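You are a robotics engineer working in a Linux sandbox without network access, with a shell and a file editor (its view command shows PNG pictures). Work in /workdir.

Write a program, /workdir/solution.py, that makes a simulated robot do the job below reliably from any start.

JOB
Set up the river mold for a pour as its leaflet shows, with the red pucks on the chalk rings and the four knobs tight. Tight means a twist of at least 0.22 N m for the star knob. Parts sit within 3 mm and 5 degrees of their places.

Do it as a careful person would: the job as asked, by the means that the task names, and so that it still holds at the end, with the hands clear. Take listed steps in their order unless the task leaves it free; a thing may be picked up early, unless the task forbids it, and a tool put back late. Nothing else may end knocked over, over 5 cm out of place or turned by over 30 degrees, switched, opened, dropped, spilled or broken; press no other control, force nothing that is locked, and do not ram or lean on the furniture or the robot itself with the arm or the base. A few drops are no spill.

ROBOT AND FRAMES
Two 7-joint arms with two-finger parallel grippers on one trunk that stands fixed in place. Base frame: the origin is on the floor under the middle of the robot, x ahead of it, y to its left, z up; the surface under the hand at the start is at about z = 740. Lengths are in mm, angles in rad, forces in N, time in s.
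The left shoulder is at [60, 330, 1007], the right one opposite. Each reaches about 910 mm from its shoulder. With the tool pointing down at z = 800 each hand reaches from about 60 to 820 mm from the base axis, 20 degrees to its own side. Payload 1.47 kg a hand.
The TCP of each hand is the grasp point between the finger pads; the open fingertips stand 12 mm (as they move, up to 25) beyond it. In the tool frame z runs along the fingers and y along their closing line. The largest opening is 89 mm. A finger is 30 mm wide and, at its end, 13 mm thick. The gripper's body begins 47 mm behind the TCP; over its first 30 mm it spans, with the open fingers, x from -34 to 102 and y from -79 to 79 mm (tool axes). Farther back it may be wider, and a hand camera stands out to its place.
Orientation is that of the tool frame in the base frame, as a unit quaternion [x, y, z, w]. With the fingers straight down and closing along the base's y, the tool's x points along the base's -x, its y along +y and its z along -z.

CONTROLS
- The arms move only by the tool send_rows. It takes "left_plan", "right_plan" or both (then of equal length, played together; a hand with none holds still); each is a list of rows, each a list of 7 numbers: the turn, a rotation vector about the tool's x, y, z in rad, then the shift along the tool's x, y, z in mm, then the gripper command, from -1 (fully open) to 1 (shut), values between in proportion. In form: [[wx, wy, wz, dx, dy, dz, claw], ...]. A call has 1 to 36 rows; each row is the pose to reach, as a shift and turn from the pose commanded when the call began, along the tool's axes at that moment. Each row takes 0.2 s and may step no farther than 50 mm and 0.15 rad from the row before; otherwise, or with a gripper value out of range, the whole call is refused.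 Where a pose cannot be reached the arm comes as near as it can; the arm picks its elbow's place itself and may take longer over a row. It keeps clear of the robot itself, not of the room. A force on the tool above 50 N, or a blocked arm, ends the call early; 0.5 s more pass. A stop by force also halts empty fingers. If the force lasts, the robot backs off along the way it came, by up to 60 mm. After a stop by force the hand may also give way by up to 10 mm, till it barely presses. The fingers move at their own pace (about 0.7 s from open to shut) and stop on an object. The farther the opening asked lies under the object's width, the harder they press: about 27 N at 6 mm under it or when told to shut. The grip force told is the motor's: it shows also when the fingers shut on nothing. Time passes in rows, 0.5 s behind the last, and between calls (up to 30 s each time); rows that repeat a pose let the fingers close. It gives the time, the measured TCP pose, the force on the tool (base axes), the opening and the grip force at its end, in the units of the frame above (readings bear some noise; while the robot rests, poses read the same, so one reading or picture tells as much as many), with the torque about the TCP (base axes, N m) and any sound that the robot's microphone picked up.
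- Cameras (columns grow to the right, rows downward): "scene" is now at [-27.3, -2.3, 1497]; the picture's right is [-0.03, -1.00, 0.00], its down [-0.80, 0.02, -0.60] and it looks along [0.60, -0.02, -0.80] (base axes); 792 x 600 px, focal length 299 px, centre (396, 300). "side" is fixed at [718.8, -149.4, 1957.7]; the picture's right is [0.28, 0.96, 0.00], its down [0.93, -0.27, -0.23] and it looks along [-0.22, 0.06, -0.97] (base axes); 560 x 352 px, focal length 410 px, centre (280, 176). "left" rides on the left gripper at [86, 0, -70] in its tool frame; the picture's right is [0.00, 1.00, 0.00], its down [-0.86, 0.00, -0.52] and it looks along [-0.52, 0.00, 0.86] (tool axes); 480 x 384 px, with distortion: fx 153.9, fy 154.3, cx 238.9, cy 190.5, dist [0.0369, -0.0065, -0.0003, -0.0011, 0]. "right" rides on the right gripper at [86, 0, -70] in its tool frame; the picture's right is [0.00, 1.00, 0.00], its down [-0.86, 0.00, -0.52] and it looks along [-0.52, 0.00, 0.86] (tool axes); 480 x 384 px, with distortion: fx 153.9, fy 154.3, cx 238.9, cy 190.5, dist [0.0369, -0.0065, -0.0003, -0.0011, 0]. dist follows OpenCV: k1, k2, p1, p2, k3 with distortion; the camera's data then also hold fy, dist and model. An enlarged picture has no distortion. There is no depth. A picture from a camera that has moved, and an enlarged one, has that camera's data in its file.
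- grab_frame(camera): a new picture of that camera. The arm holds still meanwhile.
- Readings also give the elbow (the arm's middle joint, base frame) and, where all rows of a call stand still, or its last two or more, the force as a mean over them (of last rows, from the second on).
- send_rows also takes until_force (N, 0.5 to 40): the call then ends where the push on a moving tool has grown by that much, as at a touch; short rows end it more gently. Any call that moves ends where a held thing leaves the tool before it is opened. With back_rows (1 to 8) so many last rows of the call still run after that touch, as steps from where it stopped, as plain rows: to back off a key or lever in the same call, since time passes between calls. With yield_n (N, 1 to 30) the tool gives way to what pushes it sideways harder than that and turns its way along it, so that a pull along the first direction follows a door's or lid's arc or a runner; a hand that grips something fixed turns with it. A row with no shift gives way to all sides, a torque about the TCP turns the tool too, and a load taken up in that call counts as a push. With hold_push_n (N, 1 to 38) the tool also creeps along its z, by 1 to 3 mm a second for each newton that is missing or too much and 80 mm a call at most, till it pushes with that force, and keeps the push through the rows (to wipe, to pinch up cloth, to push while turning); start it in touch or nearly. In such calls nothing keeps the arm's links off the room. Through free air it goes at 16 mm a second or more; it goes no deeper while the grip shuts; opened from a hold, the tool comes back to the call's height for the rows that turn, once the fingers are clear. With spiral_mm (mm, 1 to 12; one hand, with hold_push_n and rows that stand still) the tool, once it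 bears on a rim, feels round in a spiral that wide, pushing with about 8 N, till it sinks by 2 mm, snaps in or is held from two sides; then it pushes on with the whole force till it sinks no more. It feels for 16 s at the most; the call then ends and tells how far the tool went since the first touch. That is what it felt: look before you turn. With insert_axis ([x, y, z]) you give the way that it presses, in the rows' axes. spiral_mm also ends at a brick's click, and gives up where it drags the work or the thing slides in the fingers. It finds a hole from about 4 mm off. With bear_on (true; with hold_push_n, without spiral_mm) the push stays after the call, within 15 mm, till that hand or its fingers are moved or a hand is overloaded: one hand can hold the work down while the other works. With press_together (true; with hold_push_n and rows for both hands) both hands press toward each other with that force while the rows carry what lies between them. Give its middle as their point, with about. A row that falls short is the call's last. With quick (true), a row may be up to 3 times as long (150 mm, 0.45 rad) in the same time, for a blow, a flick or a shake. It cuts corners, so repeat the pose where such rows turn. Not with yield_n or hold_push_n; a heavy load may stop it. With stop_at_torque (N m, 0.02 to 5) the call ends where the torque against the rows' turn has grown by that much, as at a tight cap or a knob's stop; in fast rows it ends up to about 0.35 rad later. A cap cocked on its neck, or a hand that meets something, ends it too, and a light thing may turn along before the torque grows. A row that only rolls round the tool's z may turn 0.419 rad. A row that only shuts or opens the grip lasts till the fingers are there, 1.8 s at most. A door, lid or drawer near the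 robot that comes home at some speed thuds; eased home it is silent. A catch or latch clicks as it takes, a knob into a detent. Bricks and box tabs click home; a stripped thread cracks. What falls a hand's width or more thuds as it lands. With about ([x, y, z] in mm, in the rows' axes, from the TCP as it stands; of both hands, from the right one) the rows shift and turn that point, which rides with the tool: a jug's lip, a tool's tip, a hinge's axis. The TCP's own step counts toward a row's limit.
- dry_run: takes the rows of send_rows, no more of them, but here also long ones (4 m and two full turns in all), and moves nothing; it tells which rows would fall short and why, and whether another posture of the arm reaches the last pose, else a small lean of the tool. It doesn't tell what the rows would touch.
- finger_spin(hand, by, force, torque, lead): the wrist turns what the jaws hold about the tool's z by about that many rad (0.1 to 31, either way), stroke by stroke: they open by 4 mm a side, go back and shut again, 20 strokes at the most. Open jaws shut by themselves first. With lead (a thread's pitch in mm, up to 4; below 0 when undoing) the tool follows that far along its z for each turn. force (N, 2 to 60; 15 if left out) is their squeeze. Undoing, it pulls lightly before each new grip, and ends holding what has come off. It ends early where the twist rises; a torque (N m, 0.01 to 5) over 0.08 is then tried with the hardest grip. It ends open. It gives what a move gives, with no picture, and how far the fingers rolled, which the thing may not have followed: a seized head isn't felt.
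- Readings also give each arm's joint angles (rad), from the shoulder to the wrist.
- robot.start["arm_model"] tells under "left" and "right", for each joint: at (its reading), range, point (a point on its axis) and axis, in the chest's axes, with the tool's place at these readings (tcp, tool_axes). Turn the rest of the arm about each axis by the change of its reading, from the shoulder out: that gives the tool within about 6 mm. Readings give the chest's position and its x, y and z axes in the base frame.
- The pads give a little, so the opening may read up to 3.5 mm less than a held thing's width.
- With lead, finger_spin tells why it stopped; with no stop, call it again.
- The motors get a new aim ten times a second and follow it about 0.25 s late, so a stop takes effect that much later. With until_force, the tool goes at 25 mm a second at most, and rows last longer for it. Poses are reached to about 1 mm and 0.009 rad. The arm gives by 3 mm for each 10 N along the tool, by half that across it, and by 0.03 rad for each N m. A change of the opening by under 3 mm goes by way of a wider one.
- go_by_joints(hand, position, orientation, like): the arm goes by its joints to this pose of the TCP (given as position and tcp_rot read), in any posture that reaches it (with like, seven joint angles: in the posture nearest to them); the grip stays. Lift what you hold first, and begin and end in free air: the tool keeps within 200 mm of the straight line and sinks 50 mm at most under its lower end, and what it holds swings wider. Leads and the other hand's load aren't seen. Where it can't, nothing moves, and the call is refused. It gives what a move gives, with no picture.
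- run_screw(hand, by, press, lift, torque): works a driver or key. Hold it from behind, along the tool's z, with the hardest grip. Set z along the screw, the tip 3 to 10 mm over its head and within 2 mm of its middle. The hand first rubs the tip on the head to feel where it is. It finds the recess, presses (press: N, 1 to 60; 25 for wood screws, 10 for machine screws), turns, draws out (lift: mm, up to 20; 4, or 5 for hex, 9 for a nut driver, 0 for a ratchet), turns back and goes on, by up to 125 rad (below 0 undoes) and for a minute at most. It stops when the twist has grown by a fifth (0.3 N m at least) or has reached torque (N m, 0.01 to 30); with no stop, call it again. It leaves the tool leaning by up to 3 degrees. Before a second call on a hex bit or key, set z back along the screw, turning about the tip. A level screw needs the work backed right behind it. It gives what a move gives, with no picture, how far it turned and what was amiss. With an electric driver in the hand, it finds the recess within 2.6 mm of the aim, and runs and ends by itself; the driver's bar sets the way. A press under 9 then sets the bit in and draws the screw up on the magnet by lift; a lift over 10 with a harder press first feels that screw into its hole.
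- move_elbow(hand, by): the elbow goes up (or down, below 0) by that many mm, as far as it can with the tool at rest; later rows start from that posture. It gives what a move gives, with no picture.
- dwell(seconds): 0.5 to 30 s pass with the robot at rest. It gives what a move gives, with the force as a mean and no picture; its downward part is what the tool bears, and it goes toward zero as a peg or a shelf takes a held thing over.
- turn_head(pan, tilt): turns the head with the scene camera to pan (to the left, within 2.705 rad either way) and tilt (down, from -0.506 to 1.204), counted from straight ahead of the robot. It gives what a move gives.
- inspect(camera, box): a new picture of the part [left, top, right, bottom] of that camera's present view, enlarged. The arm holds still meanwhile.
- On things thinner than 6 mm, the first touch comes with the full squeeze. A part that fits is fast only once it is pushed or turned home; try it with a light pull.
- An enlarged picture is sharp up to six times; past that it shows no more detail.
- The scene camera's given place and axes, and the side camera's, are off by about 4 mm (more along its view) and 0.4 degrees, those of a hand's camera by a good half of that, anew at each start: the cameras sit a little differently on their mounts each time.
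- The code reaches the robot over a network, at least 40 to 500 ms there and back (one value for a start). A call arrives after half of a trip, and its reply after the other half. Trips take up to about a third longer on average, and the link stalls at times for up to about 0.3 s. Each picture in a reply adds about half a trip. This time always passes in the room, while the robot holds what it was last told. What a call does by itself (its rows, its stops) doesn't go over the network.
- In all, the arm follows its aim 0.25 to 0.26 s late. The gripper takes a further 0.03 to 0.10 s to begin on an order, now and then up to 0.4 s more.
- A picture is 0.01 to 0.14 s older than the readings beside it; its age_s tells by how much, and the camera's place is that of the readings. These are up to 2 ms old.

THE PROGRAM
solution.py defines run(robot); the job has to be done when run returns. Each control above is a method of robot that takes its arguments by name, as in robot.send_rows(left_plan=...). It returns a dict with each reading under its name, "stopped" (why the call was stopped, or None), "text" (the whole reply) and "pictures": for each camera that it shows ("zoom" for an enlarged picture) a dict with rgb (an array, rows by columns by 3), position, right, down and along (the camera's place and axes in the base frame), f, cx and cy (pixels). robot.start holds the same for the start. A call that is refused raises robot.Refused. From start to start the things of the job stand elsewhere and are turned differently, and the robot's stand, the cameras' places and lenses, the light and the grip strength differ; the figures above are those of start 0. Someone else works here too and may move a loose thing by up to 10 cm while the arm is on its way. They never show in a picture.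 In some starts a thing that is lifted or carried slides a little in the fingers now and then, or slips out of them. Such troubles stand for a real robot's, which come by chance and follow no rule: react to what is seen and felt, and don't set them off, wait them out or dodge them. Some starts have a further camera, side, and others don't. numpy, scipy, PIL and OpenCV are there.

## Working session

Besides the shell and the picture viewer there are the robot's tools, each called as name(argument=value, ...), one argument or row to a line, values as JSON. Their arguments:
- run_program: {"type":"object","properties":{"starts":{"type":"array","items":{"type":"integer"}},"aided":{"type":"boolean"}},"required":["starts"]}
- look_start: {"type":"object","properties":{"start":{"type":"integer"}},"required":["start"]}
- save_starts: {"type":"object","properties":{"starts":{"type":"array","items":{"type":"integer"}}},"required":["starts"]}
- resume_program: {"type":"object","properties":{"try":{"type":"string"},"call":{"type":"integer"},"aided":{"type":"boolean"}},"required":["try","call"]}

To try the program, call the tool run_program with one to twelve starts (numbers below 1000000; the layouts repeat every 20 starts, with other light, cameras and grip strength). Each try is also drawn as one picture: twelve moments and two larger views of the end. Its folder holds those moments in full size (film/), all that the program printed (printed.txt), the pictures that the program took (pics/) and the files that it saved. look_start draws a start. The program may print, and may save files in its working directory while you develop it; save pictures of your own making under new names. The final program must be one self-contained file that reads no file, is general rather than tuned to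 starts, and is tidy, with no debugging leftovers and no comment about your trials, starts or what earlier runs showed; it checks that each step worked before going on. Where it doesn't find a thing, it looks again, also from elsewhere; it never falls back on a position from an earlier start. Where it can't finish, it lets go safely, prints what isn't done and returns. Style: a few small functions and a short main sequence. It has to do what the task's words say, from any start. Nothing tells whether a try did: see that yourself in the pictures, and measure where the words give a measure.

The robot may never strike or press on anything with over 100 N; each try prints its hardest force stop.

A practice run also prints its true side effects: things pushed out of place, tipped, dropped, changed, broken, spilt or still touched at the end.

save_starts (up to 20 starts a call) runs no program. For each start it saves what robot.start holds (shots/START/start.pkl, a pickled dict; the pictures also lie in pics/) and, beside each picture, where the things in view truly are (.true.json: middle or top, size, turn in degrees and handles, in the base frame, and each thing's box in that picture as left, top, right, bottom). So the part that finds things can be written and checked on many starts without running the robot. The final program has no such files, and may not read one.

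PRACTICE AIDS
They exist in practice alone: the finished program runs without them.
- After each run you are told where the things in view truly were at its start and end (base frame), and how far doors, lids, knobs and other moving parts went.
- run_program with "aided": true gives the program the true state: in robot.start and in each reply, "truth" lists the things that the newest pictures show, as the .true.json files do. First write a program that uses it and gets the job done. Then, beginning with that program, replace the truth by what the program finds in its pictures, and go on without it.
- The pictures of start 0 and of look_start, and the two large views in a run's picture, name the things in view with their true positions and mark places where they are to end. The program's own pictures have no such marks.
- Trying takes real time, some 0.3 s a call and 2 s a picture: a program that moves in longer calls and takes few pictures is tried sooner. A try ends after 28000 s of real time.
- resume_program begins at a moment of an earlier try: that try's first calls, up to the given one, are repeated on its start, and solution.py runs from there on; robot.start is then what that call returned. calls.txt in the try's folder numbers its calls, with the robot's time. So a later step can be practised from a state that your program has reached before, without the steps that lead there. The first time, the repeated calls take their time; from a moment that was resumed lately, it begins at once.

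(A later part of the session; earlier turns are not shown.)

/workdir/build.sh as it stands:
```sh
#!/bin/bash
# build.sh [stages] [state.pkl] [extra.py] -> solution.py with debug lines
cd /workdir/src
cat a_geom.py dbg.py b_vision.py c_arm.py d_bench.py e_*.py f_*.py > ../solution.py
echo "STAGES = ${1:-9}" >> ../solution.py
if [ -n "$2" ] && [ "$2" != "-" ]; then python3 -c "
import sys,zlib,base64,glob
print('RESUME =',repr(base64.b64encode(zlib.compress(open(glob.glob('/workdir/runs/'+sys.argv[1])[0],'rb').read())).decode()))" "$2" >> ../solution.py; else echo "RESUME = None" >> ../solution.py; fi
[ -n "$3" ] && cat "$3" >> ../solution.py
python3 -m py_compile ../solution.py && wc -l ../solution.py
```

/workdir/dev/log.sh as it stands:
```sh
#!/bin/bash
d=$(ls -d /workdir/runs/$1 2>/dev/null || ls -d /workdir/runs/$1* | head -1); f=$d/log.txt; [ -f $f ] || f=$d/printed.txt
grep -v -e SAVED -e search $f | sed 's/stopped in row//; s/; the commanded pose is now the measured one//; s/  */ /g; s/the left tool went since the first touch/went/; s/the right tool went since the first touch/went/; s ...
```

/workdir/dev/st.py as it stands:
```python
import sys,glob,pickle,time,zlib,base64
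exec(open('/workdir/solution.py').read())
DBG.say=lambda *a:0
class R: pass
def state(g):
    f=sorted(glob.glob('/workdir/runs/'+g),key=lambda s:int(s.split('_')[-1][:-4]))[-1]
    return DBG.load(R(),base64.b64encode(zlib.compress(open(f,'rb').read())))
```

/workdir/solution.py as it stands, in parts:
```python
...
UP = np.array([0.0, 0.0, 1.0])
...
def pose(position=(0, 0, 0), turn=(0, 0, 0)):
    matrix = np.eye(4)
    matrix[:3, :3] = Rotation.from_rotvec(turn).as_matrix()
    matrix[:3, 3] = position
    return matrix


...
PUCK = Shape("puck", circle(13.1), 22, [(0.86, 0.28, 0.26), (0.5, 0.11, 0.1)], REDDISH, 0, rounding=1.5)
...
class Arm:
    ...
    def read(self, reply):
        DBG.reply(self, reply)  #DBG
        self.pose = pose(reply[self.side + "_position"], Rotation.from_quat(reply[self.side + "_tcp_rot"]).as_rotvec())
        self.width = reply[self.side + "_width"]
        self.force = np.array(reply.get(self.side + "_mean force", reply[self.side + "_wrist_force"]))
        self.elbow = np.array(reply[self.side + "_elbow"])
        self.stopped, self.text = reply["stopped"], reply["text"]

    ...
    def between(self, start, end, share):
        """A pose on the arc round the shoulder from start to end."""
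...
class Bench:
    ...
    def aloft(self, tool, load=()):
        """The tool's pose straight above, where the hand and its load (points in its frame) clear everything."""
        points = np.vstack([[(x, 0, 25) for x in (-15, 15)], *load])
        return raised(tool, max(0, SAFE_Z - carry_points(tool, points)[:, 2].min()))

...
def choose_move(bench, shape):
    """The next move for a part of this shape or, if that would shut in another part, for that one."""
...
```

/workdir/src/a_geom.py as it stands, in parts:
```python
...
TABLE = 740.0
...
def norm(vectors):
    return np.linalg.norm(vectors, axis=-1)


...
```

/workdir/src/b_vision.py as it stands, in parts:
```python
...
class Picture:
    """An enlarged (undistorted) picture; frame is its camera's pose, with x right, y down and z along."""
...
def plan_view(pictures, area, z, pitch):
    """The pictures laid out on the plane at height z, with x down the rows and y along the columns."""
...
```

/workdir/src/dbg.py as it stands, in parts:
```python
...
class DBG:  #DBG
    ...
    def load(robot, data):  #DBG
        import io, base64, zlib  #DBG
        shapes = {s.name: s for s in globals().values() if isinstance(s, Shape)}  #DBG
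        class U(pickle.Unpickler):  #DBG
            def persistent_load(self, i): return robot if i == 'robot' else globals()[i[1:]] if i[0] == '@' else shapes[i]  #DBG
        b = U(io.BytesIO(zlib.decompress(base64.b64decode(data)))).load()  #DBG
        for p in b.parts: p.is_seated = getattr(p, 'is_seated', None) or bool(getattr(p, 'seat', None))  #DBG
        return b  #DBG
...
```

```bash
cd /workdir && ./build.sh && cat > dev/t1.py <<'E'
exec(open('/workdir/dev/st.py').read())
import scipy; print(scipy.__version__)
b=state('019_start1/state_439.pkl')
m=choose_move(b,PUCK); a=m.arm
s=b.aloft(m.pick.tool,m.load); e=b.aloft(m.place.tool,m.load)
rng=np.random.default_rng(0); bad=0
for i in range(3000):
    s2=s@pose(rng.normal(size=3),rng.normal(size=3)*0.001)
    s2=pose(s2[:3,3],Rotation.from_quat(Rotation.from_matrix(s2[:3,:3]).as_quat().round(3)).as_rotvec())
    f=a.between(s2,e,1)
    if not np.abs(f-e).max()<1e-3: bad+=1; print(s2,f)
    if bad>2: break
print(bad)
for v in ([0,0,-1],[1e-17,0,-1],[1e-9,0,-1],[0,1e-3,-1]): print(Rotation.align_vectors([v],[-UP])[0].as_rotvec())
E
python3 dev/t1.py; sed -n '438,456p' runs/019_start1/calls.txt | cut -c1-250; diff runs/019_start1/solution.py solution.py | head -40
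```

```text
1577 ../solution.py
1.16.1
0
[0. 0. 0.]
[ 0. -0.  0.]
[ 0. -0.  0.]
[0. 0. 0.]
438 708.0 s inspect
439 708.3 s inspect
440 710.7 s send_rows
441 713.2 s go_by_joints
442 715.1 s go_by_joints
443 717.6 s go_by_joints
444 718.6 s send_rows
445 718.8 s inspect
446 723.3 s send_rows
447 723.4 s inspect
448 724.4 s send_rows
449 725.9 s send_rows
450 727.0 s send_rows
451 728.4 s send_rows
452 729.9 s send_rows
453 730.8 s go_by_joints
454 730.9 s inspect
455 731.2 s inspect
456 731.5 s inspect
1578,1606d1577
< 
< _pick_up, _seats_for, _run = pick_up, seats_for, run
< DROPS = {}
< def tighten(move): pass
< def seats_for(bench, shape):
<     s = _seats_for(bench, shape)
<     return [Seat(x.landing, x.entry, play=(5, 5, 5)) for x in s] if shape is KNOB else s
< def pick_up(bench, move):
<     _pick_up(bench, move)
<     shape, arm, rng = move.part.shape, move.arm, DBG.rng
<     if DROPS.get(shape) and move.seat and move.seat.entry and not has_toppled(move.part) and tilt_of(move.pick.frame) == 0 and (shape not in (KNOB, PUCK) or rng.random() < 0.6):
<         DROPS[shape] -= 1
<         bench.rise(arm, move.load)
<         toward = (bench.mold[:3, 3] - arm.pose[:3, 3]) * (1, 1, 0) * rng.uniform(0, 0.4)
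<         turn = (rng.choice([-1, 1]) * rng.uniform(.2, .7), rng.uniform(-.1, .1), 0) if shape.is_long else (rng.uniform(-.4, .4), rng.uniform(-.6, .8), 0)
<         arm.swing(pose(toward) @ raised(arm.pose, 15) @ pose(turn=turn))
<         arm.open_to(OPEN); DBG.say('DROP', shape.name); arm.open_to(0)
<         raise Trouble('dropped on purpose')
< _take_stock = Bench.take_stock
< def take_stock(self):
<     _take_stock(self)
<     for t in self.robot.grab_frame(camera='scene').get('truth', []):
<         if 8 < t['tilt']: DBG.say('   TRUTH', t['name'], t['centre'], t['yaw'], 'tilt', t['tilt'])
< Bench.take_stock = take_stock
< def run(robot):
<     DBG.rng = np.random.default_rng(int(abs(robot.start['right_position'][0] * 10 + robot.start['left_position'][1] * 1000)))
<     if not RESUME:
<         for s in KIT: DROPS[s] = int(DBG.rng.random() < (0.4 if s in WALLS else 0.5)) + (s is KNOB)
<     _run(robot)
```

```bash
cd /workdir && grep -l "out of reach" runs/*/log.txt; dev/log.sh 019_start3 | grep -B8 -A4 "out of reach" | cut -c1-160; cat > dev/t1.py <<'E'
exec(open('/workdir/dev/st.py').read())
b=state('019_start1/state_439.pkl')
m=choose_move(b,PUCK); a=m.arm
s=b.aloft(m.pick.tool,m.load); e=b.aloft(m.place.tool,m.load)
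rng=np.random.default_rng(0); bad=0
for i in range(20000):
    s2=s@pose(rng.normal(size=3),rng.normal(size=3)*0.004)
    s2=pose(s2[:3,3].round(1),Rotation.from_quat(Rotation.from_matrix(s2[:3,:3]).as_quat().round(3)).as_rotvec())
    f=a.between(s2,e,1)
    if not np.abs(f-e).max()<1e-3: bad+=1; print(s2,f)
    if bad>2: break
print(bad, e)
E
python3 dev/t1.py
```

```text
runs/016_start10/log.txt
runs/016_start2/log.txt
runs/019_start1/log.txt
runs/019_start16/log.txt
runs/019_start3/log.txt
[1965s #1547] > left 2 (left hand): touch [0.1, 0.4, -0.1] [-0.01, -0.01, 0.03]
[1965s #1547] watch 0.84 0.84 moved [-0.9 -0.1 -0.7 -0. 0.1 0. ] 548 off [-0.4 -0.3 -0.8 -0.2 4.2 2.3]
[1969s #1553] check 0.68 0.68 moved [ 1.2 -0.3 0.1 -0. 0. 0. ] 550 off [ 0.8 -0.6 -0.7 -0.2 4.2 2.3] at [510.86 -5.33 802.28]
[1969s #1553] MOVE puck left [ 487.71 -151.76 792.25] 1.57 -> [464.85 145.25 768. ] 6.6
[1984s #1559] sight puck 0.54 [ 0. -0.9 0.3 22.2 0. -0. ] 551
[1987s #1561] sight puck 0.51 [-0. 0.9 0.6 87.6 0. -0. ] 552
[1990s #1564] at grasp [ 0.2 -0.9 1.9 -3.2 4.3 1.6]
[1991s #1565] width 25.6
[1994s #1567] TROUBLE a place is out of reach
[1994s #1568] watch 0.44 0.44 moved [ 0.7 0.6 0.8 0. 0. -0. ] 554 off [-83.5 0.4 0.6 4.8 0.6 -2.2]
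[1999s #1572] watch 0.53 0.53 moved [ 0. 0. 0.2 -0. 0. 0. ] 556 off [-5.7 -0.1 -0.2 -6.6 1.4 -1.8]
[2001s #1576] watch 0.49 0.49 moved [-0.2 -0.1 -0. 0. -0. -0. ] 558 off [ 0.7 -1.5 0.1 0.2 -0.9 7.4]
[2005s #1582] hand at [ 487.86 -149.49 813.66]
0 [[  1.    -0.    -0.   473.24]
 [ -0.    -1.    -0.    95.42]
 [  0.     0.    -1.   896.89]
 [  0.     0.     0.     1.  ]]
```

```bash
cd /workdir && for r in 016_start10 016_start2 019_start16; do dev/log.sh $r | grep -B9 "out of reach" | grep -E "MOVE|reach|width" | cut -c1-260; echo; done; python3 - <<'E'
import numpy as np
from scipy.spatial.transform import Rotation
rng=np.random.default_rng(0); bad=0
for i in range(20000):
    v=np.array([*(rng.normal(size=2)*10.**rng.integers(-18,-1)*(rng.random()<.9)),-1+rng.normal()*1e-16])
    r=Rotation.align_vectors([v],[np.array([-0.,-0.,-1.])])[0].as_rotvec()
    if not np.linalg.norm(r)<0.1: bad+=1; print(v,r) if bad<3 else 0
print(bad)
E
```

```text
[167s #83] width 34.7
[203s #104] width 12.0
[211s #108] > left left hand out of reach, approached as far as the arm can: row 5 (row 5: the arm is stretched; short by 24.0 mm and 0.0 rad) [-0.6, -0.2, 0.2] [-0.01, -0.03, 0.02]
[249s #128] width 47.3
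[286s #149] width 25.7
[295s #153] > left left hand out of reach, approached as far as the arm can: row 3 (row 3: the arm is stretched; short by 4.0 mm and 0.0 rad) | heard: thud [1.0, -0.8, -0.1] [0.01, 0.01, 0.02]

[316s #199] width 26.1
[354s #220] width 33.8
[362s #224] > left left hand out of reach, approached as far as the arm can: row 3 (row 3: the arm is stretched; short by 10.0 mm and 0.0 rad) | heard: thud [0.6, 0.1, 0.3] [0.02, 0.01, 0.03]

[1697s #985] MOVE knob left [628.58 -36.78 740. ] 3.14 -> [ 404.11 -255.64 758.77] 4.6
[1728s #996] width 34.7
[1737s #1001] > left left hand out of reach, approached as far as the arm can: row 9 (row 9: the arm would meet the other arm; short by 13.0 mm and 0.087 rad) [-0.9, 0.9, 0.3] [0.02, -0.01, 0.01]
[1739s #1005] > left left hand out of reach, approached as far as the arm can: row 1 (row 1: the arm would meet the other arm; short by 23.0 mm and 0.052 rad) [-0.8, -0.3, -0.9] [0.01, 0.0, -0.02]
[1740s #1009] > left left hand out of reach, approached as far as the arm can: row 1 (row 1: the arm would meet the other arm; short by 4.0 mm and 0.0 rad) [0.0, 0.8, 0.0] [0.04, 0.01, 0.02]

0
```

```bash
cd /workdir && for d in runs/0*; do f=$d/log.txt; [ -f $f ] || f=$d/printed.txt; grep -H -B30 -iE "left the|leaves the|slipped|no longer" $f 2>/dev/null | grep -iE "MOVE|left the|leaves the|slipped|no longer|DROP" | tail -4 | sed 's/  */ /g; s/runs.//; s/.log.txt//' | cut -c1-190; done | head -70
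```

```text
014_start11/printed.txt-[182s #134] MOVE short wall left [449.89 543.83] -> [ 463.79 -115.92 797. ] 3.0
014_start11/printed.txt:[199s #149] > left stopped (left hand): the held thing left the tool; the commanded pose is now the measured one [-0.2, 0.9, -0.7] [-0.02, -0.06, -0.02]
014_start11/printed.txt-[203s #152] MOVE short wall left [468.03 521.26] -> [ 463.79 -115.92 797. ] 2.9
014_start11/printed.txt:[225s #168] > left heard: thud | stopped (left hand): the held thing left the tool; the commanded pose is now the measured one [0.5, 0.7, -0.6] [0.02, 0.01, -0.02]
014_start14/printed.txt-[507s #400] watch 0.82 0.82 moved [-0.8 -0.1 -1. -0. 0.1 0. ] 130 off [-1.2 -2.2 -1.2 8. 0.1 4.4]
014_start14/printed.txt-[511s #406] check 0.75 0.78 moved [ 0.2 0.5 1.7 0.1 -0. -0. ] 132 off [-1. -1.7 0.5 8. 0. 4.4] at [ 557.97 -205.58 803.63]
014_start14/printed.txt-[511s #406] MOVE clamp bar right [ 493.9 -519.62] -> [ 514.33 -204.69 819. ] 2.7
014_start14/printed.txt:[527s #420] > right stopped in row 2 (right hand): the held thing left the tool; the commanded pose is now the measured one [0.7, -0.1, 1.3] [-0.03, 0.01, -0.03]
014_start8/printed.txt-[220s #170] check 0.81 0.83 moved [-0.2 -0.8 2.6 -0. -2.2 2.5] 57 off [ 0.2 0.4 -1.1 -0.5 -4.9 -0.6] at [415.21 106.85 795.85]
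014_start8/printed.txt-[220s #170] MOVE slab right [ 477.2 -353.43] -> [396.36 -29.54 781. ] 6.8
014_start8/printed.txt-[238s #184] MOVE slab right [ 388.31 -339.63] -> [396.36 -29.54 781. ] 6.8
014_start8/printed.txt:[259s #198] > right stopped in row 3 (right hand): the held thing left the tool; the commanded pose is now the measured one [0.0, 0.3, 1.8] [0.01, -0.01, -0.02]
014_start9/printed.txt-[1161s #566] watch 0.68 0.68 moved [ 0.1 -0. 0. 0. -0.3 -1.3] 184 off [-0.4 0.1 -0.1 2.6 -4.4 -0.1]
014_start9/printed.txt-[1326s #575] check 0.22 0.60 moved [ -0.2 0.1 -0.9 0.1 -0.2 -448.9] 186 off [ -0.2 0.1 -7.9 0.1 -0.2 -448.9] at [655.83 -54.33 838.15]
014_start9/printed.txt-[1326s #575] MOVE knob right [ 778.01 -142.78] -> [ 635.97 -419.45 760. ] 4.6
014_start9/printed.txt:[1348s #588] > right stopped in row 4 (right hand): the held thing left the tool; the commanded pose is now the measured one [-0.4, 0.0, -0.8] [0.02, -0.01, 0.0]
015_start0-[223s #175] watch 0.78 0.78 moved [-0. 0. -0.1 0. 1.2 -0.2] 63 off [ 0.2 -0.4 -0. 3.4 -3.2 -0.2]
015_start0-[227s #181] check 0.71 0.55 moved [ -0.5 1.2 1.9 0. -17. -2.2] 65 off [ -0.3 0.8 1.9 3.4 -20.2 -2.4] at [ 514.69 -215.11 798.87]
015_start0-[227s #181] MOVE slab right [ 579.16 -380.5 ] -> [495.7 -79.93 781. ] 5.7
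015_start0:[252s #197] > right stopped in row 4 (right hand): the held thing left the tool; the commanded pose is now the measured one [0.6, 0.3, 0.1] [-0.01, -0.02, -0.01]
015_start11-[328s #283] check 0.76 0.76 moved [-0. 0.6 0.8 0. -3.5 1.8] 111 off [-0.1 -1.6 -0.5 0.9 -2.6 -1.3] at [484.74 19.86 780.54]
015_start11-[351s #297] check 0.74 0.75 moved [ 1.1 0.9 -0.7 -0. -1.7 1.7] 114 off [ 1.1 0.9 -0.7 -0. -1.7 1.7] at [499.78 21.02 780.32]
015_start11-[351s #297] MOVE slab right [ 482.32 -315.42] -> [445.36 19.94 781. ] 7.3
015_start11:[373s #313] > right stopped in row 5 (right hand): the held thing left the tool; the commanded pose is now the measured one [-0.5, -0.5, 0.0] [-0.05, 0.0, -0.01]
016_start4-[697s #544] check 0.80 0.80 moved [-0.1 -0.2 0.6 -0. 0.2 -2.3] 143 off [ 0.2 -0.2 -0.9 2.4 7.9 -1.4] at [514.76 44.57 818.12]
016_start4-[731s #567] DROP knob [462.8 -90.2 919. ] [([721.0, 80.0, 750.0], 0), ([684.0, -20.0, 750.0], 0), ([687.0, -149.0, 750.0], 0)]
016_start4-[762s #588] DROP level [507.6 85.9 912.2] [([520.0, 24.0, 772.0], 90)]
016_start4:[779s #601] > right stopped in row 3 (right hand): the held thing left the tool; the commanded pose is now the measured one [0.4, -0.3, 2.1] [-0.02, 0.0, 0.03]
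017_start27-[422s #234] MOVE drag slab left [ 544.55 -128.92 780.59] 0.0 -> [ 525. -129.33 781. ] 3.0
017_start27-[448s #248] check 0.75 0.75 moved [-1.1 2.7 0. -0. -0. -0.4] 74 off [-1.1 2.7 0. -0. -0. -0.4] at [ 527.73 -128.22 781.02]
017_start27-[448s #248] MOVE slab right [ 555.83 -325.65 762. ] 0.0 -> [ 582.8 -129.26 781. ] 16.0
017_start27:[474s #265] > right stopped (right hand): the held thing left the tool; the commanded pose is now the measured one [-0.6, 3.5, -0.5] [-0.29, -0.03, -0.01]
017_start29-[185s #127] watch 0.85 0.85 moved [ 0.1 -0.1 0.3 0. 3.5 2.5] 41 off [-0.6 0.1 0.3 -5. 5.3 -0.6]
017_start29-[190s #133] check 0.84 0.84 moved [-0.1 0.1 -0.1 0. 2.3 1.1] 43 off [-0.7 0.1 0.3 -5. 7.6 0.5] at [564.37 6.93 797.25]
017_start29-[190s #133] MOVE short wall right [527.82 61.14 784. ] 0.0 -> [ 564.3 -265.21 797. ] 8.1
017_start29:[214s #151] > right stopped (right hand): the held thing left the tool; the commanded pose is now the measured one [2.7, -2.5, 1.4] [0.26, 0.27, -0.01]
017_start34-[819s #582] watch 0.65 0.65 moved [ 0. 0.1 0.1 0. -0. 2.6] 192 off [-0.5 -0.4 -0.1 0.3 1.1 14. ]
017_start34-[983s #591] check 0.24 0.65 moved [ -0. 0.4 -0.4 -0. 0.1 -463. ] 194 off [ -0.6 -0.1 -7.5 -0. 1.2 -448.9] at [423.68 -55.1 838.52]
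017_start34-[983s #591] MOVE knob right [ 654.29 -255.33 760. ] 0.0 -> [604.25 -54.83 846. ] 3.0
017_start34:[1001s #604] > right stopped in row 1 (right hand): the held thing left the tool; the commanded pose is now the measured one [1.0, 0.5, 1.4] [-0.01, -0.03, -0.02]
019_start0-[1298s #913] watch 0.74 0.74 moved [ 0.1 -0. 0.2 0. -0. -1.7] 258 off [ 0.3 1. 2.3 1.7 -2.4 -4.9]
019_start0-[1302s #919] check 0.73 0.83 moved [ 0.6 0.3 3. -0. 0. 6.7] 260 off [ 0.9 1.2 5.3 1.7 -2.4 1.8] at [444.95 146.03 765.28]
019_start0-[1302s #919] MOVE knob right [444.95 146.03 765.28] 0.0 -> [604.39 -4.79 846. ] 2.7
019_start0:[1326s #936] > right stopped in row 2 (right hand): the held thing left the tool; the commanded pose is now the measured one [0.9, -0.3, 1.5] [-0.03, 0.01, 0.01]
019_start1-[1243s #867] MOVE drag knob left [645.98 71.15 740. ] 3.14 -> [674.26 42.86 740. ] 7.9
019_start1-[1266s #877] check 0.21 0.55 moved [ 7.6 -3.6 -0.6 -0.1 0.1 -6.9] 258 off [ 7.6 -3.6 -0.6 -0.1 0.1 -6.9] at [669.09 49.52 740.65]
019_start1-[1323s #901] MOVE knob right [669.18 48.94 740. ] 3.14 -> [453.73 245.07 758.77] 5.1
019_start1:[1364s #915] > right stopped (right hand): the held thing left the tool; the commanded pose is now the measured one [-3.6, 5.3, 0.4] [-0.49, -0.32, 0.01]
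```

```bash
cd /workdir && cat > dev/t2.py <<'E'
exec(open('/workdir/dev/st.py').read())
ims=[]
for i in (0,1,3,8,11,15,7,13):
    s=pickle.load(open(f'/workdir/shots/{i}/start.pkl','rb'))
    v=plan_view([Picture(s['pictures']['scene'])],((100,1000),(-900,800)),TABLE,3.5)
    v=np.clip(v*210,0,255).astype(np.uint8)[...,::-1].copy()
    for x in (200,300,400): cv2.line(v,(0,int((x-100)/3.5)),(v.shape[1],int((x-100)/3.5)),(0,255,255) if x==300 else (255,0,255),1)
    ims.append(v[::-1,::-1])
cv2.imwrite('/workdir/dev/a.png',np.vstack([np.hstack(ims[:4]),np.hstack(ims[4:])]))
E
python3 dev/t2.py
```

```text
(no output)
```

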